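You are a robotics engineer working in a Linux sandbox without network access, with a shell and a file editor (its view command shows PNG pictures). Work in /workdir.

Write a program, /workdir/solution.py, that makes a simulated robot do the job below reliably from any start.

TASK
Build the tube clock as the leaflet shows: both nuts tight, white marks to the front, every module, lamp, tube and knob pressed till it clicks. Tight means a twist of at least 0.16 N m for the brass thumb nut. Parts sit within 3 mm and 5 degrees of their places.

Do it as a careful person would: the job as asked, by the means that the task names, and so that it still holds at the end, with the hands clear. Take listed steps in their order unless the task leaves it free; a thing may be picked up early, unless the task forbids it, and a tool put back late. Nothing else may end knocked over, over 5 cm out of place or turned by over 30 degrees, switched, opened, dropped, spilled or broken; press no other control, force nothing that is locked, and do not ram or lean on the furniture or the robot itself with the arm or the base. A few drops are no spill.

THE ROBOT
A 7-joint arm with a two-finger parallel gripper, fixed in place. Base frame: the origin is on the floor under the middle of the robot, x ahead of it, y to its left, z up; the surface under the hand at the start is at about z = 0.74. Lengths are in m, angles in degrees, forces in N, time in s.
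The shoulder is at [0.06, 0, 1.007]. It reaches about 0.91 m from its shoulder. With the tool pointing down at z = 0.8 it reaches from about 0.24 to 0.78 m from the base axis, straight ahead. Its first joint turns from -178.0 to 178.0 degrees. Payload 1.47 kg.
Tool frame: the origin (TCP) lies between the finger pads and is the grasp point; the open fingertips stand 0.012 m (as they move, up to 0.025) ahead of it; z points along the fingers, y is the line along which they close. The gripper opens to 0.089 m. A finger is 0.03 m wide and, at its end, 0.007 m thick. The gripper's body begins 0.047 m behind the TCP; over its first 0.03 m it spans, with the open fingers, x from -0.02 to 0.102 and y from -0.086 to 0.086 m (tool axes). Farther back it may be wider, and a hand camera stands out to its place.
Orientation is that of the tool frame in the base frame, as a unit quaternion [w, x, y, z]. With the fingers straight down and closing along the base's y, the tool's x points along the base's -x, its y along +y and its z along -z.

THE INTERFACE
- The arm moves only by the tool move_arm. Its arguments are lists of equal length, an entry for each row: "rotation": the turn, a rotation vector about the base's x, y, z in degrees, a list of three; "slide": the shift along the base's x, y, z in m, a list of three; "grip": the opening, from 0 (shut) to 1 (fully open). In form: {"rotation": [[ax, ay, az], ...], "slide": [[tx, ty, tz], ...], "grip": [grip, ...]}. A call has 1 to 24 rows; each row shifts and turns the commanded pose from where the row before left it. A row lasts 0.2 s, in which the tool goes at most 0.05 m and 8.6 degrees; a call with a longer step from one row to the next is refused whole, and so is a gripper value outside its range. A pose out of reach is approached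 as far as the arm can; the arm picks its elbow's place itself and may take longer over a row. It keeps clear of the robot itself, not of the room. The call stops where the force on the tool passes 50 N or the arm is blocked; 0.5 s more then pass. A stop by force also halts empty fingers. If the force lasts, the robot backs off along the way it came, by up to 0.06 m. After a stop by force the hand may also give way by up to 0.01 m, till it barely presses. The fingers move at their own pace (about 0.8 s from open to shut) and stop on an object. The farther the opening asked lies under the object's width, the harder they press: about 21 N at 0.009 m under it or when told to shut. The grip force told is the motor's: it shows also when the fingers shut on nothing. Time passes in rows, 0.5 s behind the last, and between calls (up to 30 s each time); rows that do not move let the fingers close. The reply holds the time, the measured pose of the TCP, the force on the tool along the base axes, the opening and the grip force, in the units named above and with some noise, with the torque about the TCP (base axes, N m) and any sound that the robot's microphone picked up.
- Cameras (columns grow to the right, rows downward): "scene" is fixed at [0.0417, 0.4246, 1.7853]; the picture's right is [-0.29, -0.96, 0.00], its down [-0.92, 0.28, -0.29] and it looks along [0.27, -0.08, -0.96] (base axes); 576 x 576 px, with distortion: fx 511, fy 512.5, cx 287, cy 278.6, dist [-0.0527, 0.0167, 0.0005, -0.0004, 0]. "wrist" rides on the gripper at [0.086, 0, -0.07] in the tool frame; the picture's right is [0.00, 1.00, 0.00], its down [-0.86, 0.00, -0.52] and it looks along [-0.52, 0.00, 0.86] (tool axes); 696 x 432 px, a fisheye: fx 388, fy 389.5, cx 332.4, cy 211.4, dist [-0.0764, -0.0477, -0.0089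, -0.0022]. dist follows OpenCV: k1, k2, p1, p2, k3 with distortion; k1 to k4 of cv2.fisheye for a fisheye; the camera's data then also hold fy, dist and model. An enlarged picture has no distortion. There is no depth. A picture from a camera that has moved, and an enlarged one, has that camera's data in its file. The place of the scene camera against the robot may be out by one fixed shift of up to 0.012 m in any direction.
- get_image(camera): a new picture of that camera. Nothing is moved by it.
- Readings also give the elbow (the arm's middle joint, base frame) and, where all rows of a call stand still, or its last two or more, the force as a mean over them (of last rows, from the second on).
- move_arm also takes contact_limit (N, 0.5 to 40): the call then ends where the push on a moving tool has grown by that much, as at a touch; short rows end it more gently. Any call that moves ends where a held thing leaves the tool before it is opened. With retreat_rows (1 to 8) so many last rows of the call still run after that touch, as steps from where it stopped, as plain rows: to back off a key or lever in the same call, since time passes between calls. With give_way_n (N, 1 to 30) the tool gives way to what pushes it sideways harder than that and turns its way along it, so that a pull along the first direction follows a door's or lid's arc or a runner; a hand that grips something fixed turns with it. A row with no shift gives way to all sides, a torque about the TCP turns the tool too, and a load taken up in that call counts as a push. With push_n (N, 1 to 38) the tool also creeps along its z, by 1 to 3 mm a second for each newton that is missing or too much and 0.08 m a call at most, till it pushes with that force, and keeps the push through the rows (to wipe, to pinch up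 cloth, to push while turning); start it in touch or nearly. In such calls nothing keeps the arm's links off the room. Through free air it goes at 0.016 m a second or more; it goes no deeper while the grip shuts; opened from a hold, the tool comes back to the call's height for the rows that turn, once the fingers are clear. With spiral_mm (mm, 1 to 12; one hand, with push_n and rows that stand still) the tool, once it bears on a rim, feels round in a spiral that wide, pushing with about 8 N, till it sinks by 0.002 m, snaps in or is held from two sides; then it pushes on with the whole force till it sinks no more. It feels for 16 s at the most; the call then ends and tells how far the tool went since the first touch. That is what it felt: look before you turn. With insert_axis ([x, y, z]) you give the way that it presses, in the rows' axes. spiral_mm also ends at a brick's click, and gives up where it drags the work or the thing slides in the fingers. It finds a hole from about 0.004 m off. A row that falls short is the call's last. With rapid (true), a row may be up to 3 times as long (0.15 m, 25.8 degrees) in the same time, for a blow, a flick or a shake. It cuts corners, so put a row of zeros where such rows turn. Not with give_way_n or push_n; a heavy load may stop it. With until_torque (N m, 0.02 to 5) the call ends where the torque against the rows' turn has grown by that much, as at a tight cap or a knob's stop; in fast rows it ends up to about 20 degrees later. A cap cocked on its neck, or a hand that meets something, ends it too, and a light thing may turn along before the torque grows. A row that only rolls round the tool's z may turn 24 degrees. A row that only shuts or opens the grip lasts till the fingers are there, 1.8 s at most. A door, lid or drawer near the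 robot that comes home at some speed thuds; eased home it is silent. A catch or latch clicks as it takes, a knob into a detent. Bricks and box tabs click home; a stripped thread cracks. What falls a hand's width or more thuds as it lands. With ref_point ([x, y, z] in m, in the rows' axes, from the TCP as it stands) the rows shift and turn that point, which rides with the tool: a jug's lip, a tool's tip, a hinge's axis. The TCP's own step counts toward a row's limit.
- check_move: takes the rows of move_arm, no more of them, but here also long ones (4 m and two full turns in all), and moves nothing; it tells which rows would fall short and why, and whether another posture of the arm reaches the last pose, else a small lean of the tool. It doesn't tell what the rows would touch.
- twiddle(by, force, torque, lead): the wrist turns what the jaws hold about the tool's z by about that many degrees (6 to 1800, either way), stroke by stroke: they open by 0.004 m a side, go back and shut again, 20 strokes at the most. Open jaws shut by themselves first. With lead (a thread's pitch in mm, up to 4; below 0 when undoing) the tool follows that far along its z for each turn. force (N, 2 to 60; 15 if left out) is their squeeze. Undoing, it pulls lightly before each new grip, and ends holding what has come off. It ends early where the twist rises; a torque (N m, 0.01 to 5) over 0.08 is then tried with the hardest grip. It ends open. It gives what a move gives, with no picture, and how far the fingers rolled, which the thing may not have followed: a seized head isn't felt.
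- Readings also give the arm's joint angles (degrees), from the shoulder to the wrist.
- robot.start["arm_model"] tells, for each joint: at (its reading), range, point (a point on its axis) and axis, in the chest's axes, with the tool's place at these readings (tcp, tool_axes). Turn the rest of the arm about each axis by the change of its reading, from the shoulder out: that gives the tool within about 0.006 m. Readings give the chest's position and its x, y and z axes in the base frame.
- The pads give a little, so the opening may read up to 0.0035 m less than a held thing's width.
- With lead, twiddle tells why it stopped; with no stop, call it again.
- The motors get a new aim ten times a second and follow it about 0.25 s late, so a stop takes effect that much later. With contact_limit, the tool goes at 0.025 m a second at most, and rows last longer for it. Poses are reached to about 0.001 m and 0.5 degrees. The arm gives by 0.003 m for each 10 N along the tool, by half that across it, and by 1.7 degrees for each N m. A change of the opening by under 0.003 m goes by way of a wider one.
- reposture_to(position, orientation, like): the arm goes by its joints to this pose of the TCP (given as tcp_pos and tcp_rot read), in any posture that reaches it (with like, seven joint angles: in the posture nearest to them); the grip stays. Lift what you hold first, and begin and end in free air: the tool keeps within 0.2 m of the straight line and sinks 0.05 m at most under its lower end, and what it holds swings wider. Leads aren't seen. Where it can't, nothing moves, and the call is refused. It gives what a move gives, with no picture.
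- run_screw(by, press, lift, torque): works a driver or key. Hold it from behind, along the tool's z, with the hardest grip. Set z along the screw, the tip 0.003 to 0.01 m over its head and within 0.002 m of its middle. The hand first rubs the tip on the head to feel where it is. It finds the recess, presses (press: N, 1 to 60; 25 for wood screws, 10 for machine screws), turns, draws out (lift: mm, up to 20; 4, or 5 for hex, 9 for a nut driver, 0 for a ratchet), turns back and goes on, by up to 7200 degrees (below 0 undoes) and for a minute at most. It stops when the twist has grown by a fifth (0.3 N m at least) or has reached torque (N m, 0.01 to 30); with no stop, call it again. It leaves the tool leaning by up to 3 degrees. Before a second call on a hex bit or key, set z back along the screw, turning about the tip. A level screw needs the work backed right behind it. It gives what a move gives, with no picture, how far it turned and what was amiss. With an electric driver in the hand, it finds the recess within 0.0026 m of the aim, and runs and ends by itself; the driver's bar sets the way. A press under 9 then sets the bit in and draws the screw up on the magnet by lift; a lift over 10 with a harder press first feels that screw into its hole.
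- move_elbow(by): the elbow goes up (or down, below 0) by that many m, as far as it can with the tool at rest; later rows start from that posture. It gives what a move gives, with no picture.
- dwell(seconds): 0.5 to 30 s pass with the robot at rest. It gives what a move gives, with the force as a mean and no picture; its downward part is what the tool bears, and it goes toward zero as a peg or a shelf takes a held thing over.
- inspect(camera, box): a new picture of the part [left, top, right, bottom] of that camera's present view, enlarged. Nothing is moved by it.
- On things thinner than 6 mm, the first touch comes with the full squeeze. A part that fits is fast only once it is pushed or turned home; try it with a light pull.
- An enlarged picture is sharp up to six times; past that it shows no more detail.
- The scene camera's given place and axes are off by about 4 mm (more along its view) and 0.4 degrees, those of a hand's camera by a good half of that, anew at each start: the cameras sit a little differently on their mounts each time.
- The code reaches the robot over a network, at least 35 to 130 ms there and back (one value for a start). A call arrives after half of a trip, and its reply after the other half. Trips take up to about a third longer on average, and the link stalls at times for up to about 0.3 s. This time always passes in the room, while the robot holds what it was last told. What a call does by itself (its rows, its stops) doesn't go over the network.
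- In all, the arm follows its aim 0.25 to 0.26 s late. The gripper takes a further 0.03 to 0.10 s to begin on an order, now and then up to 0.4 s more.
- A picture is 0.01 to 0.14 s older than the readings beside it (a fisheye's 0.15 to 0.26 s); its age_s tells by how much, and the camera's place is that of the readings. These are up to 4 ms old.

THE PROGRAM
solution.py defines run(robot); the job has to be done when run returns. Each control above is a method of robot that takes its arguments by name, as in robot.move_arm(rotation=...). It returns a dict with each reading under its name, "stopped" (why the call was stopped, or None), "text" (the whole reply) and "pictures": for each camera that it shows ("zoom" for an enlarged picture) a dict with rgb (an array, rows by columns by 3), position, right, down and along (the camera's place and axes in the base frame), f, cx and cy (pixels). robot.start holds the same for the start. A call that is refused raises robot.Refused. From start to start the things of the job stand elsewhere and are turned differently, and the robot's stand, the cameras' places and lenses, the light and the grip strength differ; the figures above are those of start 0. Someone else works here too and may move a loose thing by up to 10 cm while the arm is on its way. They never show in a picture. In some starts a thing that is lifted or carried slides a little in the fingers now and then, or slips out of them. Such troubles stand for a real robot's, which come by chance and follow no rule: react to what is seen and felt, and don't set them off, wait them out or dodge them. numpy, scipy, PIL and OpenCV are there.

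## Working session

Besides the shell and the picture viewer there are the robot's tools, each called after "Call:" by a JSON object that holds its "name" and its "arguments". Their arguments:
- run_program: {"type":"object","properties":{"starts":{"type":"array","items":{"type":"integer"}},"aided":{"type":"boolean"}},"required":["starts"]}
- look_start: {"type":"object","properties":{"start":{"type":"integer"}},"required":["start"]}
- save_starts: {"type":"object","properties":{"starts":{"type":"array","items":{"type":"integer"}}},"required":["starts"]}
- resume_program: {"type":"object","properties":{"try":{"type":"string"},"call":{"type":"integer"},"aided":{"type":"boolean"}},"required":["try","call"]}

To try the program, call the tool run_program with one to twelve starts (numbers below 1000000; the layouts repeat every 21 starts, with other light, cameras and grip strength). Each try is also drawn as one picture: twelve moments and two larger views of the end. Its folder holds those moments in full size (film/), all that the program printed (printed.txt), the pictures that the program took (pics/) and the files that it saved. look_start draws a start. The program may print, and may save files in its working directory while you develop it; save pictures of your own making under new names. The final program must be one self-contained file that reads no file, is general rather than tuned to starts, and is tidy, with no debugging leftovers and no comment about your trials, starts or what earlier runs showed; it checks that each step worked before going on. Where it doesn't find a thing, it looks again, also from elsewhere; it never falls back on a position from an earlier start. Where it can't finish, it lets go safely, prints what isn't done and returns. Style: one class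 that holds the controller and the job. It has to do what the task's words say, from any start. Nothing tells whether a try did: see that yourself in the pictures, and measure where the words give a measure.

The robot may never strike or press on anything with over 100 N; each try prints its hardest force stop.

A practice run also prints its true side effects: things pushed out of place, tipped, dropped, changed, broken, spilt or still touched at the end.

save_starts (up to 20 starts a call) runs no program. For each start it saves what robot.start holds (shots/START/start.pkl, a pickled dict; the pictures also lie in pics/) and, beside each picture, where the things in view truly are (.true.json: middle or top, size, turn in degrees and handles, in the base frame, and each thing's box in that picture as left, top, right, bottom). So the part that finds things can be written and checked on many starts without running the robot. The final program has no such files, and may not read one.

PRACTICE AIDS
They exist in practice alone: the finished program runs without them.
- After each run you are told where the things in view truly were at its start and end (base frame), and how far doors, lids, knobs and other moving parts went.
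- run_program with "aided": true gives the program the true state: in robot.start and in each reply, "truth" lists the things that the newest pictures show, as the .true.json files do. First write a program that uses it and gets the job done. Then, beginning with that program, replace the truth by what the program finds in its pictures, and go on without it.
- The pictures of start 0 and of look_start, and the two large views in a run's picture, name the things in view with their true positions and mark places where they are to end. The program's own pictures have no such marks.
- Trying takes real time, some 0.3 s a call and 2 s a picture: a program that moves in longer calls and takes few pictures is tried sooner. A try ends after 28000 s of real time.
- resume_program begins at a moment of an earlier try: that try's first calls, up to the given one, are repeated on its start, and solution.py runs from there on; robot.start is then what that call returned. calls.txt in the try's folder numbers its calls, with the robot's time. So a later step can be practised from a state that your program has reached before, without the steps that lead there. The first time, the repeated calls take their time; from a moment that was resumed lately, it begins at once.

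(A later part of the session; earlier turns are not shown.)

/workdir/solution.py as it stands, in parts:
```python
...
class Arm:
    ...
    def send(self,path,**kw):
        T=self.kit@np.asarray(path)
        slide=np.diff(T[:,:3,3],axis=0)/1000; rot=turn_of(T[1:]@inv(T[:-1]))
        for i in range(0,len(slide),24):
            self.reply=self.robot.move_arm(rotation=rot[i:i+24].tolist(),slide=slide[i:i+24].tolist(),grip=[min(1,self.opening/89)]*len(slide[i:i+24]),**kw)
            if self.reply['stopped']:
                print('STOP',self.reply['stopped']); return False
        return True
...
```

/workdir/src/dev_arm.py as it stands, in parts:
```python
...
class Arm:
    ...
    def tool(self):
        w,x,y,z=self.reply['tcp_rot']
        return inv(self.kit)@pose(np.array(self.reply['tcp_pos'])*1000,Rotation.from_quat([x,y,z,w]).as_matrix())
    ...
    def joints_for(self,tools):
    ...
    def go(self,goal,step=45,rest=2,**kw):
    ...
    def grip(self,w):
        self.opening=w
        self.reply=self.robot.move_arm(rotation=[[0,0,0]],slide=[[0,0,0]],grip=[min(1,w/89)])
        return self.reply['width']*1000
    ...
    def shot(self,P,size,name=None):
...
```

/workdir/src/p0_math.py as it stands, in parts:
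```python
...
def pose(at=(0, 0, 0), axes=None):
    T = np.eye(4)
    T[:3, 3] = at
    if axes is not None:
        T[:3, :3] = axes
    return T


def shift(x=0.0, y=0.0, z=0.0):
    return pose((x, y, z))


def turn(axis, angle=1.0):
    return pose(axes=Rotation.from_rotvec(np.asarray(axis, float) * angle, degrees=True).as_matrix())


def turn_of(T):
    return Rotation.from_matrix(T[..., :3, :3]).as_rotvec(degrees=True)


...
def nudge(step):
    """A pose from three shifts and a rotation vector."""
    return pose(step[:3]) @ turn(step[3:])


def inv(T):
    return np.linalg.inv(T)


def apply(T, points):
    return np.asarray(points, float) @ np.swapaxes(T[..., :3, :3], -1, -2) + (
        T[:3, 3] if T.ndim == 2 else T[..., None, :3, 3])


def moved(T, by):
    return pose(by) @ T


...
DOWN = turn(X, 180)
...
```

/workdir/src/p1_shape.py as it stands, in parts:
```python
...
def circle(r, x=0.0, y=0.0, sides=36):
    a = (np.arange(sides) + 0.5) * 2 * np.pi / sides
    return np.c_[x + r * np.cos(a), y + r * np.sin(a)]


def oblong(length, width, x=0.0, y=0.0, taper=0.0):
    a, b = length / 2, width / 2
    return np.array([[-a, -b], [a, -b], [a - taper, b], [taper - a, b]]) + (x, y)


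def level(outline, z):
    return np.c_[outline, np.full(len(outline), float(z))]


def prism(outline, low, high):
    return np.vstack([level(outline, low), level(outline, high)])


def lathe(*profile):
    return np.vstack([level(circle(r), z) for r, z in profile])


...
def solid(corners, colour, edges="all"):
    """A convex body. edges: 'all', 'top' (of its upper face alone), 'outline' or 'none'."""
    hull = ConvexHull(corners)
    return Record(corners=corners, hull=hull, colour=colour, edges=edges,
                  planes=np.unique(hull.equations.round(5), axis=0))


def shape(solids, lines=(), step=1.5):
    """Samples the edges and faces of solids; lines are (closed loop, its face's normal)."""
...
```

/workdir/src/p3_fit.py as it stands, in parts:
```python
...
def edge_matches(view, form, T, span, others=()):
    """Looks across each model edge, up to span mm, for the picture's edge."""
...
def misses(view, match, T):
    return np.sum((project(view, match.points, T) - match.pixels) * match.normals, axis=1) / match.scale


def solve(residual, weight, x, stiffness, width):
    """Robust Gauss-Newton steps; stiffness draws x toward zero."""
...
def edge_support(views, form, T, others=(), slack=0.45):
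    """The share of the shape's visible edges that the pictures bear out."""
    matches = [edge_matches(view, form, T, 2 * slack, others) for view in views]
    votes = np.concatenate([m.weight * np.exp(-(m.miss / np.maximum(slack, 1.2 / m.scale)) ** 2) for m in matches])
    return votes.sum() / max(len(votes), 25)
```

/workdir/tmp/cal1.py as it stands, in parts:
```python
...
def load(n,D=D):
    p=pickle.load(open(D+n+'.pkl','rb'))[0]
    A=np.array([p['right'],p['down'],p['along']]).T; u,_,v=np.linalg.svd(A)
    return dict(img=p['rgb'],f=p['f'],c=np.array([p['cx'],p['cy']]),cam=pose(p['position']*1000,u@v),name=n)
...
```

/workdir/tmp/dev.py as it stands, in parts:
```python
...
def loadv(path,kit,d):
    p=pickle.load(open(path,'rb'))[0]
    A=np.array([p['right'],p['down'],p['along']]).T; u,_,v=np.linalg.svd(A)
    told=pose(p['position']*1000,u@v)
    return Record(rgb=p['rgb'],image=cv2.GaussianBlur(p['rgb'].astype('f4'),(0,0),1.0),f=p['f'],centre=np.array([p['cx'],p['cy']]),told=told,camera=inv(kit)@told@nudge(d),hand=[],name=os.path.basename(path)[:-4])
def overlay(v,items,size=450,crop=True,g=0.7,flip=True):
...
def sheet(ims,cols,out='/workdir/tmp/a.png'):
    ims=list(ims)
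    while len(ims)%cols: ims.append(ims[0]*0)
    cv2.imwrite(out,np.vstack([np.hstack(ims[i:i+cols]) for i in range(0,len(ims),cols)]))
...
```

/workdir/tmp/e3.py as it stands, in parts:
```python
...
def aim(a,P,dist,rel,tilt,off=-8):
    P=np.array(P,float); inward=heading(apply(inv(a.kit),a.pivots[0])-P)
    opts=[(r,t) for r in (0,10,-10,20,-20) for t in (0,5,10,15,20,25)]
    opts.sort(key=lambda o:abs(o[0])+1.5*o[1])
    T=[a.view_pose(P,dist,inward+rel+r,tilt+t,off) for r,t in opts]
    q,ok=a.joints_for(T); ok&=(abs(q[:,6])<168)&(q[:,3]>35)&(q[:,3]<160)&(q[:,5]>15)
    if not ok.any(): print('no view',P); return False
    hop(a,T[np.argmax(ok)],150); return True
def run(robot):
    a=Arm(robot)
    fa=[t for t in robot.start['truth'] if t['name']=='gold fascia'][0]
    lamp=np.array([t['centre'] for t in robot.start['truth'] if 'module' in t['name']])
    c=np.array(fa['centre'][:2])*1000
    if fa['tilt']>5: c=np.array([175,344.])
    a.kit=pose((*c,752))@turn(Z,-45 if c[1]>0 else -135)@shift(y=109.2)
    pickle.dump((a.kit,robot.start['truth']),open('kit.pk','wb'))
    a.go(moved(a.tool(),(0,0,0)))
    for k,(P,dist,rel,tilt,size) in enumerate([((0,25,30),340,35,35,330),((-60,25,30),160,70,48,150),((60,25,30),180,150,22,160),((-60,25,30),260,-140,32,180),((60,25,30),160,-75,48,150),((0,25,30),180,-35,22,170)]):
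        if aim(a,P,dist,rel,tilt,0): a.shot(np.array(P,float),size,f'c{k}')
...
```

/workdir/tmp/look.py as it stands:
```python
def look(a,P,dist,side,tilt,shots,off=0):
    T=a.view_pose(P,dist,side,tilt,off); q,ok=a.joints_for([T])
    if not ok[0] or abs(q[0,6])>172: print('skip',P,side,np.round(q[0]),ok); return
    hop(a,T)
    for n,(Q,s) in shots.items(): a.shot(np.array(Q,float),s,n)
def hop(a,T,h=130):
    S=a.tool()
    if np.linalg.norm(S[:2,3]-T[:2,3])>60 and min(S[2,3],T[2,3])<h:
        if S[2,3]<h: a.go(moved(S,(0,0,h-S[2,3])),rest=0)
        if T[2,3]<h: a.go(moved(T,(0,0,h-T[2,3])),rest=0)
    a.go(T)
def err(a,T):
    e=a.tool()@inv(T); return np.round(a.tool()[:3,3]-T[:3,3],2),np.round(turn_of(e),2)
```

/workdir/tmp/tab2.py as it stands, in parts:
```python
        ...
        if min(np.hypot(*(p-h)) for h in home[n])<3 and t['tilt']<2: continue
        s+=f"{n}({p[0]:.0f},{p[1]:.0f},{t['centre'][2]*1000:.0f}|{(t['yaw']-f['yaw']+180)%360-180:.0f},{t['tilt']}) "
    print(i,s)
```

```bash
cd /workdir; sed -i 's/{p\[1\]:.0f},{t/{p[1]-109:.0f},{t/; s/t\[.centre.\]\[2\]\*1000:.0f/t["centre"][2]*1000-752:.0f/' tmp/tab2.py; python tmp/tab2.py 0 21 2>&1 | cut -c1-260; python - <<'E'
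import pickle
s=pickle.load(open('shots/0/start.pkl','rb'))
print(s['arm_model']); print(s.keys())
E
cat tmp/m2.py | head -20
```

```text
0 spa(-207,-39,7|103,0) spa(-162,119,7|8,0) tub(-308,-41,13|-180,91) yel(274,93,10|-152,32) 
1 spa(-338,201,-5|-53,0) spa(-416,-141,7|-46,0) blu(-328,130,9|146,32) 
2 spa(-64,166,7|46,0) spa(-204,75,7|-129,0) fas(1,-167,0|-179,23) nut(240,-125,8|-110,0) nut(291,-110,8|65,0) 
3 spa(-235,145,7|-86,0) spa(-349,-130,7|-99,0) tub(243,-50,13|154,91) tub(279,-45,13|-1,91) blu(-322,122,9|-102,32) 
4 spa(-48,137,7|-3,0) spa(-117,120,7|-100,0) tub(-197,28,24|-37,65) 
5 spa(-163,-60,7|174,0) spa(-308,131,7|-42,0) nut(319,-118,8|178,0) 
6 spa(-218,-131,7|-162,0) spa(-274,-179,-5|11,0) nut(244,-125,8|-55,0) tub(254,74,24|18,64) 
7 spa(-51,143,7|153,0) spa(-284,170,7|26,0) nut(308,-89,8|126,0) red(-237,126,11|-1,33) 
8 spa(-211,-169,-5|-125,0) spa(-438,-77,-5|139,0) tub(290,82,13|-180,90) tub(333,68,13|-166,91) 
9 spa(-300,-183,-5|-2,90) spa(-233,-123,7|80,0) nut(268,-120,8|-43,0) 
10 spa(-344,-160,7|134,0) spa(-448,-19,-5|89,90) 
11 spa(-345,-65,7|-86,0) spa(-210,13,7|70,0) nut(269,-86,8|18,0) blu(-324,119,9|-84,32) 
12 spa(-340,-108,7|147,0) 
13 spa(-349,-180,-5|179,90) spa(-261,173,7|-63,0) 
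14 spa(-95,-171,-5|167,0) spa(-216,-129,7|-54,0) nut(322,-124,8|-99,0) 
15 spa(14,-168,-5|68,0) spa(-338,-33,7|160,0) nut(295,-108,8|-41,0) tub(-446,-35,1|-179,91) tub(255,-66,13|138,90) lam(-368,-66,35|5,26) 
16 spa(-376,-177,-5|-179,90) spa(-134,136,7|-36,0) tub(-290,83,13|0,91) yel(272,127,10|-36,33) 
17 spa(-303,160,7|-32,0) spa(-392,78,7|-92,0) 
18 spa(-400,-21,7|-6,0) spa(-121,166,7|-179,0) red(-257,126,12|0,34) 
19 spa(-295,-135,7|66,0) spa(-424,-110,7|153,0) nut(264,-125,8|-91,0) tub(-315,-43,13|-5,90) yel(268,90,10|19,32) 
20 spa(-406,72,7|120,0) spa(-357,-182,-5|-84,0) tub(377,-39,22|-86,70) lam(368,-91,10|-10,99) 
{'at': [77.54, 0.9, 0.16, 100.85, -0.01, 78.24, -102.31], 'range': [[-175.0, 175.0], [-116.0, 118.0], [-175.0, 175.0], [-3.0, 181.0], [-175.0, 175.0], [-95.0, 178.0], [-175.0, 175.0]], 'point': [[0.06, 0.0, 0.0], [0.06, 0.0, 0.0], [0.061, 0.0045, 0.293], [0.0722, 0.0558, 0.2921], [0.147, 0.3988, 0.2982], [0.147, 0.3988, 0.2982], [0.1632, 0.4731, 0.2012]], 'axis': [[0.0, 0.0, 1.0], [-0.9765, 0.2157, 0.0], [0.0034, 0.0154, 0.9999], [-0.977, 0.2131, 0.0], [0.2086, 0.9565, -0.2038], [-0.977, 0.213, -0.0001], [0.0001, 0.0, -1.0]], 'slides': [False, False, False, False, False, False, False], 'tcp': [0.1632, 0.4731, 0.0514], 'tool_axes': [[-1.0, -0.0001, -0.0001], [-0.0002, 1.0, 0.0], [0.0001, 0.0, -1.0]]}
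dict_keys(['stopped', 'text', 'clock', 'tcp_pos', 'tcp_rot', 'wrist_force', 'ft_torque', 'width', 'grip_force', 'joint angles', 'elbow', 'chest position', 'chest axes', 'pictures', 'arm_model'])
exec(open('tmp/m1.py').read().split("if __name__")[0])
import inspect as I
def P(f): return {k:p.default for k,p in I.signature(f).parameters.items()}
if not os.path.exists('tmp/cal12.pkl'):
    B=board(r=11.6,flat=8.5,ll=11.5,lw=9.7,hz=33.3,tp=3.9,rl=39.2,bl=31.8,yl=27.7,rx=-72.7,yx=72.9)
    kit=pose((316,274,752))@turn(Z,-45)@shift(y=109.2); d=np.array([-1.9,.2,0,0,.2,.15])
    V=[loadv(f'runs/008_start12/b{k}{s}.pkl',kit,d) for k in range(8) for s in 'lr']
    kit,d,m=calib(V,B,kit,d,(3,2,1.5,.8,.5)); print(kit[:3,3],turn_of(kit),d,m); pickle.dump((kit,d),open('tmp/cal12.pkl','wb'))
kit,d=pickle.load(open('tmp/cal12.pkl','rb'))
def views(n): return [loadv(f'runs/008_start12/{n}{j}.pkl',kit,d) for j in range(3)]
def spacer(r=7,h=14,hole=3.9): return shape([solid(lathe((r,0),(r,h)),'brass')],[(level(circle(hole),h),Z)],1)
def nut(r=12,h=16,low=6,hole=3): return shape([solid(lathe((r,low),(r,h)),'brass')],[(level(circle(hole),h),Z)],1)
def knob(r=11.5,h=18,sh=16.5,rt=10,cap=8): return shape([solid(lathe((r,0),(r,sh),(rt,h)),'cream')],[(level(circle(cap),h),Z)],1)
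def rod(r,x0,x1,z): return apply(shift(z=z)@turn(Y,90),lathe((r,x0),(r,x1)))
def pcb(c,z0,z1): return solid(prism(oblong(44,28),z0,z1),c)
def yel(z0=8,z1=9.6,bl=24,bw=16,bz=19,r=4.5,rz=16.2,rl=21): return shape([pcb('yellow',z0,z1),solid(prism(oblong(bl,bw),z1,bz),'white','outline'),solid(rod(r,-rl,rl,rz),'black')],step=1)
def red(z0=8,z1=9.6,bl=19,bw=17,bz=23,cx=-16,cy=3,cr=3.5,cz=20,tl=10): return shape([pcb('red',z0,z1),solid(prism(oblong(bl,bw),z1,bz),'black','outline'),solid(prism(circle(cr,cx,cy),z1,cz),'blue','outline')],[(level(oblong(tl,bw),bz),Z)],step=1)
def blue(z0=8,z1=9.6,r=10.5,h=17,rc=9.5,hc=18,cx=16,cl=6,cw=9,cz=11.5): return shape([pcb('blue',z0,z1),solid(lathe((r,z1),(r,h)),'black','outline'),solid(lathe((rc,h),(rc,hc)),'white','top'),solid(prism(oblong(cl,cw,cx),z1,cz),'black','outline')],step=1)
def mark(r,w,z0,z1): return (np.array([[-w/2,-r,z0],[w/2,-r,z0],[w/2,-r,z1],[-w/2,-r,z1]]),-Y)
def tube(rb=12.5,b0=9,b1=21,rg=13,g1=66,rm=10.5,zm=63,mw=4,m0=11,m1=18,mr=12.8,h=75): return shape([solid(lathe((rb,b0),(rb,b1)),'black'),solid(lathe((rg,b1),*[(rg*np.cos(a),g1+(h-g1)*np.sin(a)) for a in np.radians([0,20,40,60,80])]),'glass','outline'),solid(lathe((rm,zm-.5),(rm,zm)),'mica','top')],[mark(mr,mw,m0,m1)],step=1)
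```

```bash
cd /workdir; cat > src/p2_parts.py <<'E'


# ---------------------------------------------------------------------------
# The kit. Its frame has the origin on the mat under the middle of the socket
# row, x to the clock's right and y to its back. A part's frame has the origin
# at its foot and -y to its front.
# ---------------------------------------------------------------------------
def keyed(r, flat):
    """The outline of a tube's plug or socket: round at the back, flat at the front."""
    a, x = np.radians(np.arange(0, 181, 36)), r - flat * np.tan(np.radians(18))
    return np.vstack([r * np.c_[np.cos(a), np.sin(a)], [[-x, -flat], [x, -flat]]])


def bulb(r, low, shoulder, top):
    return lathe((r, low), *[(r * np.cos(a), shoulder + (top - shoulder) * np.sin(a))
                             for a in np.radians([0, 20, 40, 60, 80])])


def mark(r, width, low, high):
    return solid(prism(oblong(width, 0.6, y=0.3 - r), low, high), "white")


def module(colour, plug, solids, lines=()):
    return shape([solid(prism(oblong(44, 28), 7, 8.6), colour),
                  solid(prism(oblong(plug, 6, taper=1.8), 0, 7), "black", "none"), *solids], lines, 1.0)


TUBE_X, LAMP_X, STUD_X, SHAFT_X = (-114, -78, -18, 18, 78, 114), (-48, 48), (-152, 152), (-138, 138)
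FORMS = {
    "red module": module("red", 28, [solid(prism(oblong(19.7, 17.75), 8.6, 22.6), "black", "outline"),
                                     solid(prism(oblong(11.7, 17.9), 8.6, 22.7), "yellow", "top"),
                                     solid(prism(circle(3.7, -16, 4.4), 8.6, 19.7), "blue", "outline")]),
    "blue module": module("blue", 21, [solid(lathe((11.35, 8.6), (11.35, 16.6)), "black", "outline"),
                                       solid(lathe((10, 16.6), (10, 17.6)), "steel", "top"),
                                       solid(prism(oblong(6.5, 9.9, 16.2), 8.6, 10.6), "black", "outline")]),
    "yellow module": module("yellow", 17, [solid(prism(oblong(24, 16), 8.6, 18.4), "white", "outline"),
                                           solid(apply(shift(z=16) @ turn(Y, 90), lathe((4.5, -21), (4.5, 21))), "black")]),
    "spacer": shape([solid(lathe((6.8, 0), (6.8, 14)), "brass")], [(level(circle(3.9), 14), Z), (level(circle(3.9), 0), -Z)], 1.0),
    "fascia": shape([solid(prism(oblong(332, 44), 0, 4), "brass")],
                    [(level(circle(r, x), 4), Z) for r, row in ((14.05, TUBE_X), (3.45, STUD_X)) for x in row], 2.0),
    "nut": shape([solid(lathe((12, 6.5), (12, 16)), "brass"), solid(lathe((7, 0), (7, 6.5)), "brass", "none")],
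                 [(level(circle(3), 16), Z)], 1.0),
    "lamp": shape([solid(lathe((6.35, 7.5), (6.35, 21.5)), "black"), solid(bulb(6.15, 21.5, 56, 62), "glass", "outline"),
                   solid(lathe((2.8, 0), (2.8, 7.5)), "black", "none"), mark(6.45, 3.4, 10, 19.3),
                   *[solid(lathe((2.5, z - 1.65), (2.5, z + 1.65)), "orange", "outline") for z in (35.5, 50.6)]], step=1.0),
    "tube": shape([solid(lathe((13, 7.5), (13, 21.5)), "black"), solid(bulb(12.65, 21.5, 63.3, 75), "glass", "outline"),
                   solid(prism(keyed(7, 4.1), 0, 7.5), "black", "none"), mark(13.15, 4.3, 10.6, 19.3),
                   *[solid(lathe((10.5, z - 0.5), (10.5, z)), "mica", "top") for z in (25.3, 60.8)]], step=1.0),
    "knob": shape([solid(lathe((11.2, 0), (11.2, 15.5), (10, 17.3)), "cream")], [(level(circle(7.5), 17.6), Z)], 1.0),
}
BOARD = shape([solid(prism(keyed(11.6, 8.5) + (x, 0), 24.4, 36.4), "white", "top") for x in TUBE_X]
              + [solid(prism(oblong(11.5, 9.7, x), 24.4, 36.4), "white", "top") for x in LAMP_X]
              + [solid(prism(oblong(length, 13, x, 60, 3.9), 24.4, 33.3), colour, "top")
                 for length, x, colour in ((39.2, -72.7, "red"), (31.8, 0, "blue"), (27.7, 72.9, "yellow"))])
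E
cat > tmp/x0.py <<'E'
import os
def mkview(a,p):
    A=np.array([p['right'],p['down'],p['along']]).T; u,_,v=np.linalg.svd(A)
    told=pose(p['position']*1000,u@v)
    return Record(rgb=p['rgb'],image=cv2.GaussianBlur(p['rgb'].astype('f4'),(0,0),1.0),f=p['f'],centre=np.array([p['cx'],p['cy']]),told=told,camera=inv(a.kit)@told@nudge(a.d),hand=[])
def calib(V,form,kit,d,spans):
    for span in spans:
        M=[]
        for v in V: v.camera=inv(kit)@v.told@nudge(d); M.append(edge_matches(v,form,np.eye(4),span))
        def res(x):
            out=[]
            for v,m in zip(V,M):
                v.camera=inv(kit@nudge([*x[6:9],0,0,x[9]]))@v.told@nudge(d+x[:6]); out.append(misses(v,m,None))
            return np.concatenate(out)
        x=solve(res,np.concatenate([m.weight for m in M]),np.zeros(10),np.full(10,0.3),0.6*span)
        r=res(x); d=d+x[:6]; kit=kit@nudge([*x[6:9],0,0,x[9]])
    return kit,d,np.median(abs(r))
np.set_printoptions(precision=2,suppress=True,linewidth=170)
def say(a,tag):
    r=a.reply; T=a.tool()
    extra=[l for l in r['text'].split('\n') if not l.startswith(('clock','tcp_','wrist_f','ft_t','width','grip_f','joint','elbow','chest','truth'))]
    print(tag,'t%.1f'%r['clock'],T[:3,3],'F',np.array(r['wrist_force'])@a.kit[:3,:3],'M',np.array(r['ft_torque'])@a.kit[:3,:3],'w%.1f g%.1f'%(r['width']*1000,r['grip_force']),r['stopped'],' | '.join(extra)[:400],{k:v for k,v in r.items() if k not in('stopped','text','clock','tcp_pos','tcp_rot','wrist_force','ft_torque','width','grip_force','joint angles','elbow','chest position','chest axes','pictures','truth')})
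def tipz(w): return np.sqrt(55**2-(w/2-10)**2)-30
def exact(a,T):
    a.go(T)
    for k in range(4):
        if np.linalg.norm(a.tool()[:2,3]-T[:2,3])<0.35: break
        a.go(T)
def repo(a,T):
    q,ok=a.joints_for([T]); G=a.kit@T; x,y,z,w=Rotation.from_matrix(G[:3,:3]).as_quat(); t=a.reply['clock']; q0=np.array(a.reply['joint angles'])
    a.reply=a.robot.reposture_to(position=(G[:3,3]/1000).tolist(),orientation=[w,x,y,z],like=q[0].tolist())
    print('repo dt %.1f'%(a.reply['clock']-t),ok,'dq',(q[0]-q0).round(),'left',(np.array(a.reply['joint angles'])-q[0]).round(1),*err(a,T))
def still(a,n,**kw):
    a.reply=a.robot.move_arm(rotation=[[0,0,0]]*n,slide=[[0,0,0]]*n,grip=[min(1,a.opening/89)]*n,**kw)
def setup(robot):
    a=Arm(robot); a.d=np.zeros(6)
    fa=[t for t in robot.start['truth'] if t['name']=='gold fascia'][0]
    c=np.array(fa['centre'][:2])*1000
    a.kit=pose((*c,752))@turn(Z,-45 if c[1]>0 else -135)@shift(y=109.2)
    a.go(a.tool()); V=[]
    for k,(P,dist,rel,tilt,size) in enumerate([((0,25,30),340,35,35,330),((-60,25,30),160,70,48,150),((60,25,30),180,150,22,160),((-60,25,30),260,-140,32,180),((60,25,30),160,-75,48,150),((0,25,30),180,-35,22,170)]):
        if aim(a,P,dist,rel,tilt,0): V.append(mkview(a,a.shot(np.array(P,float),size,f'c{k}')))
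    a.kit,a.d,m=calib(V,BOARD,a.kit,a.d,(4,3,2,1.5,.8,.5)); print(a.kit[:3,3],turn_of(a.kit),a.d,m)
    pickle.dump((a.kit,a.d),open('cal.pk','wb'))
    return a
def pick(a,T,side,w,tip,name,pitch=0):
    """T part pose, side camera azimuth, tip height of the finger tips on the part"""
    G=pose(apply(T,(0,0,tip)))@turn(Z,side)@turn(Y,pitch)@DOWN@shift(z=-tipz(w))
    S=a.tool()
    if S[2,3]<150: a.go(moved(S,(0,0,150-S[2,3])),rest=0)
    a.opening=w+16
    H=G.copy(); H[2,3]=150
    repo(a,H); exact(a,moved(G,(0,0,35))); a.shot(apply(T,(0,0,10)),90,name+'_pre')
    a.go(G,step=10,contact_limit=4); say(a,name+' down')
    a.grip(0); say(a,'shut'); g=inv(a.tool())@T
    a.go(moved(a.tool(),(0,0,20)),step=6); say(a,'lift')
    a.go(H); return g
def place(a,g,T,name,above=10,push=14):
    G=T@inv(g); H=G.copy(); H[2,3]=150
    repo(a,H); exact(a,moved(G,(0,0,above+8))); say(a,name+' hover'); a.shot(apply(T,(0,0,above+12)),90,name+'_hand')
    a.go(moved(G,(0,0,-3)),step=3,contact_limit=3); say(a,'touch'); print('   off',a.tool()[:3,3]-G[:3,3])
    if push:
        for k in range(2):
            still(a,8,push_n=push*(1+.5*k)); say(a,'push'); print('   off',a.tool()[:3,3]-G[:3,3])
def leave(a,w,T,name):
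    a.grip(w+8); say(a,'open'); a.go(moved(a.tool(),(0,0,45)),step=15); a.shot(apply(T,(0,0,10)),90,name+'_post')
E
cat > tmp/x1.py <<'E'
def run(robot):
    a=setup(robot)
    for name,T,S,side in [('yel',shift(255,108.3,5),shift(72.9,60,26.3),180),('red',shift(-255,108.3,5),shift(-72.7,60,26.3),0),('blu',shift(-345,108.3,5)@turn(Z,90),shift(0,60,26.3),-90)]:
        g=pick(a,T,side,44 if name=='blu' and 0 else 28,3,name,pitch=10 if name!='yel' else 0) if name!='blu' else pick(a,T,90,28,3,name)
        place(a,g,S,name); leave(a,28,S,name)
    for name,T,S,side,w,tip in [('knob',shift(325,109,0),shift(138,60,33),90,22.4,4),('lamp',shift(375,-56,4),shift(48,0,28.9),180,12.4,34),('tube',shift(250,18.6,3.9)@turn(Z,20),shift(114,0,28.9),220,25.3,38)]:
        g=pick(a,T,side,w,tip,name); place(a,g,S,name,above=15 if name=='knob' else 10); leave(a,w,S,name)
    T=shift(-340,-108,0); g=pick(a,T,90,13.6,3,'spa'); S=shift(152,0,24.4); place(a,g,S,'spa',above=30,push=0); leave(a,13.6,S,'spa')
    a.go(moved(a.tool(),(0,0,100)))
E
cat src/p0_math.py src/p1_shape.py src/p2_parts.py src/p3_fit.py src/dev_arm.py tmp/look.py > tmp/head.py; sed -n '/^def aim/,/^def run/p' tmp/e3.py | head -n -1 >> tmp/head.py; cat tmp/head.py tmp/x0.py tmp/x1.py > solution.py; python -c "import time;t=time.time();import solution;print(time.time()-t)"
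```

```text
1.3592805862426758
```

Call:
{"name": "run_program", "arguments": {"starts": [12], "aided": true}}

```text
start 12: the program ran to its end; ended at 246 s after 167 calls; force stops 0; side effects: none; picture: runs/011_start12/film.png
truly, at the start (base frame, m): brass spacer middle [0.076, 0.515, 0.759], turned 102.0 degrees; gold fascia middle [0.316, 0.274, 0.768], turned -45.0 degrees; brass thumb nut middle [0.495, 0.099, 0.76], turned -45.0 degrees; brass thumb nut middle [0.537, 0.057, 0.76], turned -45.0 degrees; digit tube middle [0.23, 0.541, 0.793], turned -45.0 degrees; digit tube middle [0.184, 0.587, 0.793], turned -10.0 degrees; digit tube middle [0.138, 0.633, 0.793], turned -95.0 degrees; digit tube middle [0.583, 0.187, 0.793], turned -25.0 degrees; digit tube middle [0.629, 0.142, 0.793], turned -115.0 degrees; digit tube middle [0.675, 0.096, 0.793], turned -45.0 degrees; colon lamp middle [0.088, 0.576, 0.787], turned -45.0 degrees; colon lamp middle [0.619, 0.046, 0.787], turned -45.0 degrees; red power module middle [0.29, 0.608, 0.768], turned -45.0 degrees; blue timer module middle [0.226, 0.672, 0.766], turned 45.0 degrees; yellow receiver module middle [0.65, 0.248, 0.767], turned -45.0 degrees; cream setting knob middle [0.7, 0.198, 0.761], turned -45.0 degrees
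truly, at the end (base frame, m): brass spacer middle [0.123, 0.673, 0.759], turned 56.0 degrees; brass spacer middle [0.502, 0.244, 0.783], turned 138.0 degrees; gold fascia middle [0.316, 0.274, 0.768], turned -45.0 degrees; brass thumb nut middle [0.495, 0.099, 0.76], turned -45.0 degrees; brass thumb nut middle [0.538, 0.057, 0.76], turned -45.0 degrees; digit tube middle [0.23, 0.541, 0.793], turned -45.0 degrees; digit tube middle [0.184, 0.587, 0.793], turned -10.0 degrees; digit tube middle [0.138, 0.633, 0.793], turned -95.0 degrees; digit tube middle [0.475, 0.271, 0.817], turned -45.0 degrees; digit tube middle [0.629, 0.142, 0.793], turned -115.0 degrees; digit tube middle [0.675, 0.096, 0.793], turned -45.0 degrees; colon lamp middle [0.088, 0.576, 0.787], turned -45.0 degrees; colon lamp middle [0.428, 0.318, 0.811], turned -45.0 degrees; red power module middle [0.385, 0.445, 0.79], turned -45.0 degrees; blue timer module middle [0.436, 0.394, 0.787], turned -45.0 degrees; yellow receiver module middle [0.488, 0.343, 0.788], turned -46.0 degrees
ut the tool's z of": [340.0, -60.0]}
   off [-0.32  1.37 -0.9 ]
open t214.6 [115.06   2.05  91.65] F [-0.14 -0.42  0.4 ] M [ 0.   -0.01  0.01] w33.1 g0.1 None mean force: [-0.41, 0.03, 0.59] {'mean force': [-0.41, 0.03, 0.59], "joints allow a turn about the tool's z of": [330.0, -60.0]}
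repo dt 4.0 [ True] dq [ 57.   3.  -2.  -5.   1.   1. 164.] left [-2.   0.2  2.1 -0.3 -0.6  0.4  0.3] [-0.04  0.34 -0.15] [-0.09 -0.21  0.24]
spa down t227.6 [-339.55 -107.45   27.45] F [-0.28  0.14 -0.4 ] M [-0.04 -0.01 -0.03] w29.3 g0.0 None mean force: [0.05, 0.18, 0.03] {'mean force': [0.05, 0.18, 0.03], "joints allow a turn about the tool's z of": [160.0, -260.0]}
shut t228.8 [-339.55 -107.59   27.65] F [-0.64  0.64  0.5 ] M [-0.03  0.01  0.  ] w14.0 g28.5 None mean force: [-0.13, -0.32, 0.37] {'mean force': [-0.13, -0.32, 0.37], "joints allow a turn about the tool's z of": [160.0, -260.0]}
lift t230.6 [-339.9  -106.81   48.15] F [ 0.64 -0.07 -0.6 ] M [ 0.01 -0.04 -0.02] w14.0 g27.8 None mean force: [-0.07, -0.16, -0.25] {'mean force': [-0.07, -0.16, -0.25], "joints allow a turn about the tool's z of": [160.0, -260.0]}
repo dt 2.7 [ True] dq [-59.  -2.  -0.   3.   0.  -1. -59.] left [ 0.4 -0.  -0.5  0.   0.1  0.  -0.1] [-0.19  0.12 -0.05] [ 0.  0. -0.]
spa hover t239.5 [152.68   0.54  90.75] F [ 0.71  0.28 -0.1 ] M [0.01 0.01 0.  ] w14.0 g28.3 None mean force: [-0.01, 0.19, -0.36] {'mean force': [-0.01, 0.19, -0.36], "joints allow a turn about the tool's z of": [200.0, -200.0]}
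STOP stopped in row 7: the force on the tool changed by as much as was asked; the commanded pose now lies on the row's line, as far along as the tool got
touch t241.6 [152.4    1.24  75.05] F [ 0.99  0.   -0.4 ] M [ 0.01 -0.02 -0.02] w14.0 g28.2 stopped in row 7: the force on the tool changed by as much as was asked; the commanded pose now lies on the row's line, as far along as the tool got stopped in row 7: the force on the tool changed by as much as was asked; the commanded pose now lies on the row's line, as far along as the tool got {"joints allow a turn about the tool's z of": [230.0, -200.0], 'stopped in row 7': "the force on the tool changed by as much as was asked; the commanded pose now lies on the row's line, as far along as the tool got"}
   off [-0.05  0.83 23.  ]
open t242.6 [155.02   1.46  76.15] F [ 5.37 -0.42  1.  ] M [0.01 0.15 0.  ] w21.3 g0.1 None mean force: [2.56, -2.54, 0.77] {'mean force': [2.56, -2.54, 0.77], "joints allow a turn about the tool's z of": [230.0, -200.0]}
```

```bash
cd /workdir; python - <<'E'
import re
for l in open('runs/011_start12/printed.txt'):
    l=re.sub(r"mean force: \[[^\]]*\]","",l); l=re.sub(r"'mean force': \[[^\]]*\],?","",l); l=re.sub(r'"joints allow[^\]]*\],?',"",l)
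    l=re.sub(r": the force on the tool changed by as much as was asked; the commanded pose now lies on the row's line, as far along as the tool got","",l)
    l=re.sub(r"'stopped in row \d+': \"[^\"]*\"","",l); l=re.sub(r' +',' ',l)
    if l.startswith(('STOP','lift')): continue
    print(l.rstrip()[:330])
E
```

```text
[393.98 351.51 752.25] [ 0. 0. -45.07] [-2.3 -0.2 6.13 -0.01 0.28 0.01] 0.11742889919342574
repo dt 2.2 [ True] dq [ 7. 17. -31. -28. 6. 1. 29.] left [ 0.8 -0.1 -1. 0.2 0.8 -0.1 -0.4] [-1.04 0.26 0.15] [0.11 0.04 0.04]
yel down t42.9 [255.09 108.14 33.15] F [-0.14 -0. -0.9 ] M [ 0.02 -0.01 0.01] w44.2 g0.1 None { }
shut t44.0 [255.09 108.14 33.35] F [-0.21 0.35 -0.1 ] M [-0.01 -0.01 0.01] w27.9 g27.9 None { }
repo dt 2.1 [ True] dq [ 15. -19. 1. 29. -1. -10. 17.] left [-3.7 0.2 4.2 -0.3 -1.5 0.3 1.1] [-0.07 0.22 -0.15] [-0.15 0.06 -0.11]
yel hover t52.9 [72.99 59.98 72.85] F [-0.21 -0.21 0. ] M [-0.01 0.01 0.01] w27.9 g27.8 None { }
touch t54.7 [72.85 60.12 63.05] F [-0.92 0.21 -1.1 ] M [0.01 0.03 0.01] w27.9 g27.9 stopped in row 5 stopped in row 5 { }
 off [-0.14 0.29 8.4 ]
push t56.8 [72.5 60.33 56.95] F [-1.83 -7.64 14. ] M [-0.23 0.12 0.05] w27.9 g28.1 None | heard: snap { 'heard': 'snap'}
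 off [-0.49 0.5 2.3 ]
push t59.0 [72.57 60.55 56.85] F [ -0.76 -12.52 22.1 ] M [-0.33 0.2 0.03] w27.9 g27.5 None { }
 off [-0.42 0.71 2.2 ]
open t60.4 [72.78 61.32 55.85] F [0.35 0.35 0.5 ] M [-0.01 -0.01 0.01] w36.1 g0.1 None { }
repo dt 4.7 [ True] dq [ 30. 17. -3. -25. 12. 5. 201.] left [ 0.3 0.2 -0.3 -0.4 0.2 0.3 -0.1] [-0.09 0.24 -0.15] [-0.12 -0.11 0.09]
red down t76.8 [-249.58 108.89 31.75] F [-0.14 0.28 0.2 ] M [-0.02 -0.02 -0.04] w44.0 g0.0 None { }
shut t78.0 [-250.63 107.83 31.85] F [ 0.29 -2.55 0. ] M [-0.1 -0.04 0. ] w28.0 g28.1 None { }
repo dt 2.1 [ True] dq [-16. -17. -0. 25. 1. -5. -18.] left [-0.3 -0.2 0.4 0.2 -0.1 -0.3 0.2] [-0.59 -0.07 -0.05] [ 0.21 0.09 -0.02]
red hover t89.4 [-68.29 59.82 71.35] F [-0.71 0.56 0.8 ] M [0.02 0.02 0.02] w28.0 g27.9 None { }
touch t91.5 [-68.71 59.25 58.35] F [ 0.35 0.64 -0.8 ] M [ 0.04 0.03 -0.04] w28.0 g27.8 stopped in row 7 stopped in row 7 { }
 off [-0.38 -0.28 5.2 ]
push t93.7 [-67.65 59.75 52.65] F [ 4.53 -5.09 13.7 ] M [-0.18 -0.03 0.02] w28.0 g27.9 None | heard: snap { 'heard': 'snap'}
 off [ 0.68 0.22 -0.5 ]
push t95.9 [-67.86 59.96 52.55] F [ 5.74 -7.98 21.7 ] M [-0.34 -0.06 0.05] w28.0 g27.7 None { }
 off [ 0.47 0.43 -0.6 ]
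open t97.7 [-67.93 59.6 52.65] F [-0. 0.85 0. ] M [0.01 0.01 0. ] w35.5 g0.0 None { }
repo dt 1.9 [ True] dq [ 27. 35. -1. -57. -12. 22. -58.] left [-0.1 0.2 0.6 -0.6 -0.7 0.4 0.3] [-0.67 -0.02 0.35] [ 0.06 -0.15 0.1 ]
blu down t111.2 [-346.52 108.56 33.05] F [ 0.64 0.35 -0.3 ] M [-0.04 0.01 -0.06] w43.4 g0.1 None { }
shut t112.3 [-345.88 109.2 33.95] F [-0.14 0.99 0.4 ] M [ 0.04 -0.04 -0.01] w27.8 g28.3 None { }
repo dt 2.0 [ True] dq [-29. -34. -1. 55. 1. -20. 59.] left [ 0.8 -0.2 -0.8 0. 0.1 0.1 -0.3] [ 0.04 -0.63 0.55] [-0.06 -0.11 0.2 ]
blu hover t120.4 [ 0.94 60.67 74.65] F [ 0. -0.28 -0.1 ] M [ 0.04 0.02 -0.02] w27.8 g27.7 None { }
touch t122.6 [ 0.16 60.18 61.95] F [-0.14 0.28 -1. ] M [ 0.04 0.01 -0.03] w27.8 g28.3 stopped in row 7 stopped in row 7 { }
 off [-0.74 -0.71 6.7 ]
push t124.7 [ 0.73 60.32 56.25] F [ 0.57 -6.79 14.8 ] M [-0.19 0.11 0.02] w27.8 g28.2 None | heard: snap { 'heard': 'snap'}
 off [-0.18 -0.56 1. ]
push t126.9 [ 0.73 60.46 56.15] F [ 0.51 -10.25 22.2 ] M [-0.33 0.08 0.01] w27.8 g27.6 None { }
 off [-0.18 -0.42 0.9 ]
open t128.3 [ 0.73 60.75 56.05] F [ 0.14 0.42 -0.6 ] M [-0.04 0.02 -0.02] w36.2 g0.0 None { }
repo dt 3.1 [ True] dq [ -29. 27. 0. -43. -1. 16. -118.] left [-0.8 0.2 1.3 -0.4 -0.9 0.5 0.3] [-0.12 -0.01 0.65] [-0.11 0.04 0.1 ]
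knob down t141.8 [324.24 107.79 29.15] F [-0.85 -0. 0.1 ] M [-0.02 0.02 0. ] w38.1 g0.0 None { }
shut t143.0 [324.24 107.79 29.15] F [ 0.64 -0.07 0.5 ] M [0. 0. 0.01] w22.1 g28.1 None { }
repo dt 1.6 [ True] dq [ 16. -25. -2. 40. 1. -15. 14.] left [-2.5 -0.1 2.8 0.1 -1.1 -0. 0.9] [-0.18 -0.43 0.35] [-0. 0. -0.]
knob hover t150.6 [137.34 58.5 85.05] F [ 0.21 0.5 -0.2 ] M [-0.01 0.05 -0.03] w22.1 g28.2 None { }
touch t152.6 [137.62 59.35 73.65] F [-1.49 0.49 -1.1 ] M [0.06 0.02 0.01] w22.1 g27.8 stopped in row 7 stopped in row 7 { }
 off [ 0.38 0.56 11.5 ]
push t154.8 [137.48 60.06 64.95] F [-2.26 -4.1 13.8 ] M [-0.08 0.08 -0.02] w22.1 g27.4 None | heard: snap { 'heard': 'snap'}
 off [0.24 1.26 2.8 ]
push t157.0 [137.76 60.91 61.85] F [-2.33 -6.01 19.1 ] M [-0.13 0.08 0. ] w22.1 g28.4 None { }
 off [ 0.52 2.11 -0.3 ]
open t158.4 [137.97 61.26 61.35] F [ 0.85 -0.56 -0.8 ] M [-0.04 -0.03 0.03] w29.9 g0.1 None { }
repo dt 3.0 [ True] dq [ -24. 1. -4. -2. 2. 0. -118.] left [-1.5 0.1 1.7 -0.1 -0.7 0. 0.5] [ 0.42 0.01 -0.35] [-0. 0. -0.11]
lamp down t168.3 [374.85 -55.42 62.85] F [0.42 0.14 0.4 ] M [-0.06 -0. 0. ] w28.1 g0.1 None { }
shut t169.5 [374.92 -55.49 62.85] F [ 0.5 -0.49 -0.6 ] M [-0.01 -0.01 0.01] w11.7 g27.8 None { }
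repo dt 2.2 [ True] dq [ 38. -14. -3. 19. 1. -5. 35.] left [-1.8 0.1 1.7 -0.1 -0.3 0.1 0. ] [ 0.82 0.05 -0.05] [-0.11 -0.04 0.11]
lamp hover t176.9 [ 48.1 0.34 105.75] F [ 0. -0.28 -0.4 ] M [0.01 0.01 0.01] w11.7 g27.7 None { }
touch t179.0 [47.18 0.7 93.25] F [ 0.71 0. -0.6 ] M [ 0.01 -0.01 -0.02] w11.7 g28.2 stopped in row 7 stopped in row 7 { }
 off [-0.74 0.19 5.5 ]
push t181.2 [47.68 0.2 86.45] F [-0.56 -6.65 14.8 ] M [-0.15 -0.01 -0.01] w11.7 g27.9 None | heard: snap { 'heard': 'snap'}
 off [-0.24 -0.31 -1.3 ]
push t183.4 [47.68 0.48 86.45] F [-1.62 -9.69 21.5 ] M [-0.32 0.01 -0.04] w11.7 g28.0 None { }
 off [-0.24 -0.03 -1.3 ]
open t184.8 [47.82 1.19 86.35] F [0.21 0.21 1. ] M [-0.02 -0.01 -0.03] w20.0 g0.0 None { }
repo dt 2.0 [ True] dq [-18. 13. -3. -17. 1. 4. -61.] left [-0.3 0.1 0.3 -0.1 0.1 0. -0.1] [ 0.45 0.08 -0.45] [ 0.01 0.16 -0.09]
tube down t198.3 [251.02 18.96 67.45] F [ 0.42 -0.28 -0.3 ] M [ 0.02 -0.01 0. ] w40.9 g0.0 None { }
shut t199.5 [251.09 19.04 67.55] F [-0.21 -0.07 1.1 ] M [-0.01 -0.02 0. ] w24.9 g27.7 None { }
repo dt 1.5 [ True] dq [ 15. -11. -2. 15. 0. -4. 33.] left [-5. 0. 5.3 0.1 -1.1 -0.2 0.9] [-0.11 0.46 0.15] [ 0.22 -0.07 -0.03]
tube hover t206.7 [115.14 -0. 110.65] F [-0.42 0.14 -0.4 ] M [ 0. -0.06 0. ] w24.9 g27.7 None { }
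touch t208.9 [114.64 0.77 97.15] F [0.42 0.57 0.2 ] M [-0.02 0.01 0.02] w24.9 g27.6 stopped in row 7 stopped in row 7 { }
 off [-0.53 0.74 4.6 ]
push t211.0 [114.78 1.2 91.65] F [-3.03 -7.71 13.5 ] M [-0.21 0.01 -0.05] w24.9 g28.0 None | heard: snap { 'heard': 'snap'}
 off [-0.39 1.16 -0.9 ]
push t213.2 [114.85 1.41 91.65] F [ -4.94 -11.18 22. ] M [-0.3 0.06 -0.02] w24.9 g28.0 None { }
 off [-0.32 1.37 -0.9 ]
open t214.6 [115.06 2.05 91.65] F [-0.14 -0.42 0.4 ] M [ 0. -0.01 0.01] w33.1 g0.1 None { }
repo dt 4.0 [ True] dq [ 57. 3. -2. -5. 1. 1. 164.] left [-2. 0.2 2.1 -0.3 -0.6 0.4 0.3] [-0.04 0.34 -0.15] [-0.09 -0.21 0.24]
spa down t227.6 [-339.55 -107.45 27.45] F [-0.28 0.14 -0.4 ] M [-0.04 -0.01 -0.03] w29.3 g0.0 None { }
shut t228.8 [-339.55 -107.59 27.65] F [-0.64 0.64 0.5 ] M [-0.03 0.01 0. ] w14.0 g28.5 None { }
repo dt 2.7 [ True] dq [-59. -2. -0. 3. 0. -1. -59.] left [ 0.4 -0. -0.5 0. 0.1 0. -0.1] [-0.19 0.12 -0.05] [ 0. 0. -0.]
spa hover t239.5 [152.68 0.54 90.75] F [ 0.71 0.28 -0.1 ] M [0.01 0.01 0. ] w14.0 g28.3 None { }
touch t241.6 [152.4 1.24 75.05] F [ 0.99 0. -0.4 ] M [ 0.01 -0.02 -0.02] w14.0 g28.2 stopped in row 7 stopped in row 7 { }
 off [-0.05 0.83 23. ]
open t242.6 [155.02 1.46 76.15] F [ 5.37 -0.42 1. ] M [0.01 0.15 0. ] w21.3 g0.1 None { }
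```

```bash
cd /workdir; cat tmp/mm.py; python - <<'E'
exec(open('tmp/dev.py').read()); exec(open('src/p2_parts.py').read())
D='runs/011_start12/'; kit,d=pickle.load(open(D+'cal.pk','rb'))
ims=[]
for n in ['yel_hand','yel_post','knob_hand','knob_post','lamp_hand','tube_hand','spa_hand','tube_post']:
    v=loadv(D+n+'.pkl',kit,d); ims.append(overlay(v,[],380,crop=False))
sheet(ims,4)
E
```

```text
import sys,pickle,numpy as np,cv2
# usage: mm.py out dir cols size names...
out,d,cols,size=sys.argv[1],sys.argv[2],int(sys.argv[3]),int(sys.argv[4])
ims=[]
for n in sys.argv[5:]:
    if n.endswith('.png'):
        im=cv2.imread(f'{d}/{n}'); fl='wrist' in n or 'zoom' in n
    else:
        p=pickle.load(open(f'{d}/{n}.pkl','rb'))[0]; im=p['rgb'][:,:,::-1]; fl=im.shape[1]!=576
    if fl: im=im[::-1,::-1]
    s=size/max(im.shape[:2]); im=cv2.resize(im,None,fx=s,fy=s,interpolation=cv2.INTER_AREA if s<1 else cv2.INTER_CUBIC)
    c=np.zeros((size,size,3),np.uint8); c[:im.shape[0],:im.shape[1]]=im
    cv2.putText(c,n,(4,16),0,0.55,(0,255,0),1); ims.append(c)
while len(ims)%cols: ims.append(ims[0]*0)
cv2.imwrite(out,np.vstack([np.hstack(ims[i:i+cols]) for i in range(0,len(ims),cols)]))
```

View /workdir/tmp/a.png

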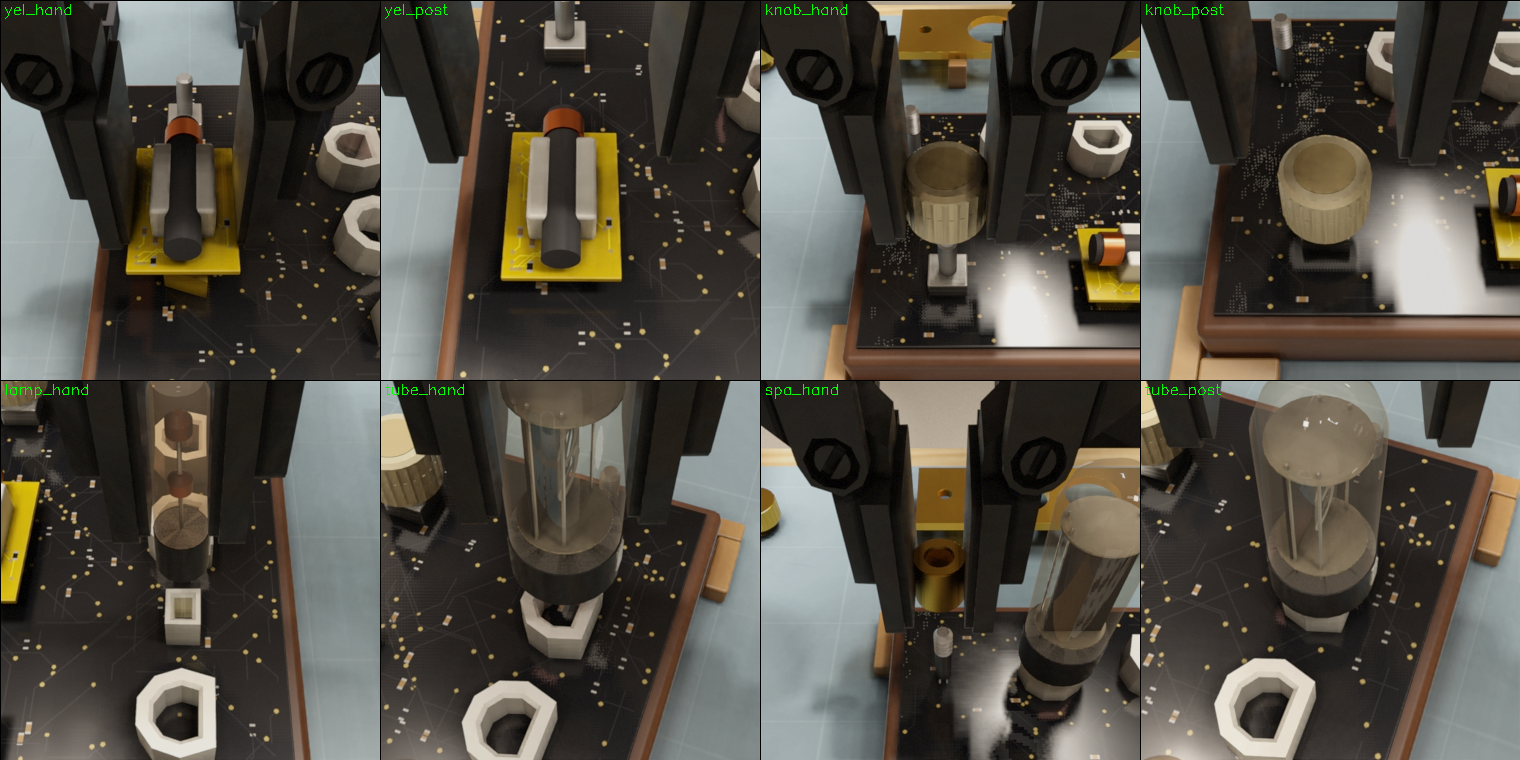

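```bash
cd /workdir; python - <<'E'
import re
s=open('tmp/x0.py').read()
i=s.index('def say'); j=s.index('def tipz')
s=s[:i]+'''def say(a,tag):
    r=a.reply; T=a.tool()
    print(tag,'t%.0f'%r['clock'],T[:3,3].round(1),'F',(np.array(r['wrist_force'])@a.kit[:3,:3]).round(1),'M',np.array(r['ft_torque'])@a.kit[:3,:3],'w%.1f g%.0f'%(r['width']*1000,r['grip_force']),{k[:40]:str(v)[:200] for k,v in r.items() if k not in('stopped','text','clock','tcp_pos','tcp_rot','wrist_force','ft_torque','width','grip_force','joint angles','elbow','chest position','chest axes','pictures','truth','mean force') and not k.startswith('joints allow') and 'changed by as much' not in str(v)})
'''+s[j:]
s=s.replace("    print('repo dt","    if 0: print('repo dt")
open('tmp/x0.py','w').write(s)
h=open('tmp/head.py').read().replace("print('STOP',self.reply['stopped']); return False","return False"); open('tmp/head.py','w').write(h)
E
cat > tmp/x2.py <<'E'
def run(robot):
    a=setup(robot)
    for k,(T,S) in enumerate([(shift(-48,137,0),shift(152,0,24.4)),(shift(-117,120,0),shift(-152,0,24.4))]):
        V=[]
        for rel in (-50,50):
            aim(a,T[:3,3],190,rel,30); V.append(mkview(a,a.shot(T[:3,3]+7*Z,70,f'sp{k}{rel}')))
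        T0=T; T=fit(V,FORMS['spacer'],lambda x:shift(*x)@T0,[.1,.1],(3,2,1,.5)); print('spacer',T[:3,3],edge_support(V,FORMS['spacer'],T))
        g=pick(a,T,180,13.6,4,'spa%d'%k); G=S@inv(g); H=G.copy(); H[2,3]=150; repo(a,H)
        exact(a,moved(G,(0 if k else 2,0,30))); say(a,'hover')
        a.go(moved(G,(0 if k else 2,0,-2)),step=3,contact_limit=3); say(a,'touch'); print('   off',a.tool()[:3,3]-G[:3,3])
        if a.tool()[2,3]-G[2,3]>10:
            still(a,3,push_n=8,spiral_mm=4); say(a,'spiral'); print('   off',a.tool()[:3,3]-G[:3,3])
        leave(a,13.6,S,'spa%d'%k)
    T=shift(0,-109.2,14); V=[]
    for x in (-130,130):
        aim(a,(x,-109,14),200,60*np.sign(x),25); V.append(mkview(a,a.shot(np.array((x,-109,14.)),110,f'fa{x}')))
    T0=T; T=fit(V,FORMS['fascia'],lambda x:shift(*x[:3])@T0@turn(Z,x[3]),[.1]*4,(2,1,.5)); print('fascia',T[:3,3],turn_of(T),edge_support(V,FORMS['fascia'],T))
    S=shift(0,0,38.4); g=pick(a,T,180,44,-5,'fas'); place(a,g,S,'fas',above=10,push=0)
    for k in range(2):
        if a.tool()[2,3]-(S@inv(g))[2,3]>2.5:
            still(a,3,push_n=8,spiral_mm=3); say(a,'spiral'); print('   off',a.tool()[:3,3]-(S@inv(g))[:3,3])
    leave(a,44,S,'fas')
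    for k,(T,S) in enumerate([(shift(250,-106,0),shift(152,0,42.4)),(shift(310,-106,0),shift(-152,0,42.4))]):
        g=pick(a,T,180,24,5,'nut%d'%k); place(a,g,S,'nut%d'%k,above=10,push=0); G=S@inv(g)
        for j in range(4):
            a.reply=robot.twiddle(by=720 if j==0 else 1800,force=20,torque=0.25,lead=1.0); say(a,'twiddle'); print('   off',a.tool()[:3,3]-G[:3,3],a.reply['text'][-330:].replace('\n','|'))
            if j>=2: break
        leave(a,28,S,'nut%d'%k)
    a.go(moved(a.tool(),(0,0,100)))
E
cat tmp/head.py tmp/x0.py tmp/x2.py > solution.py
```

```text
(no output)
```

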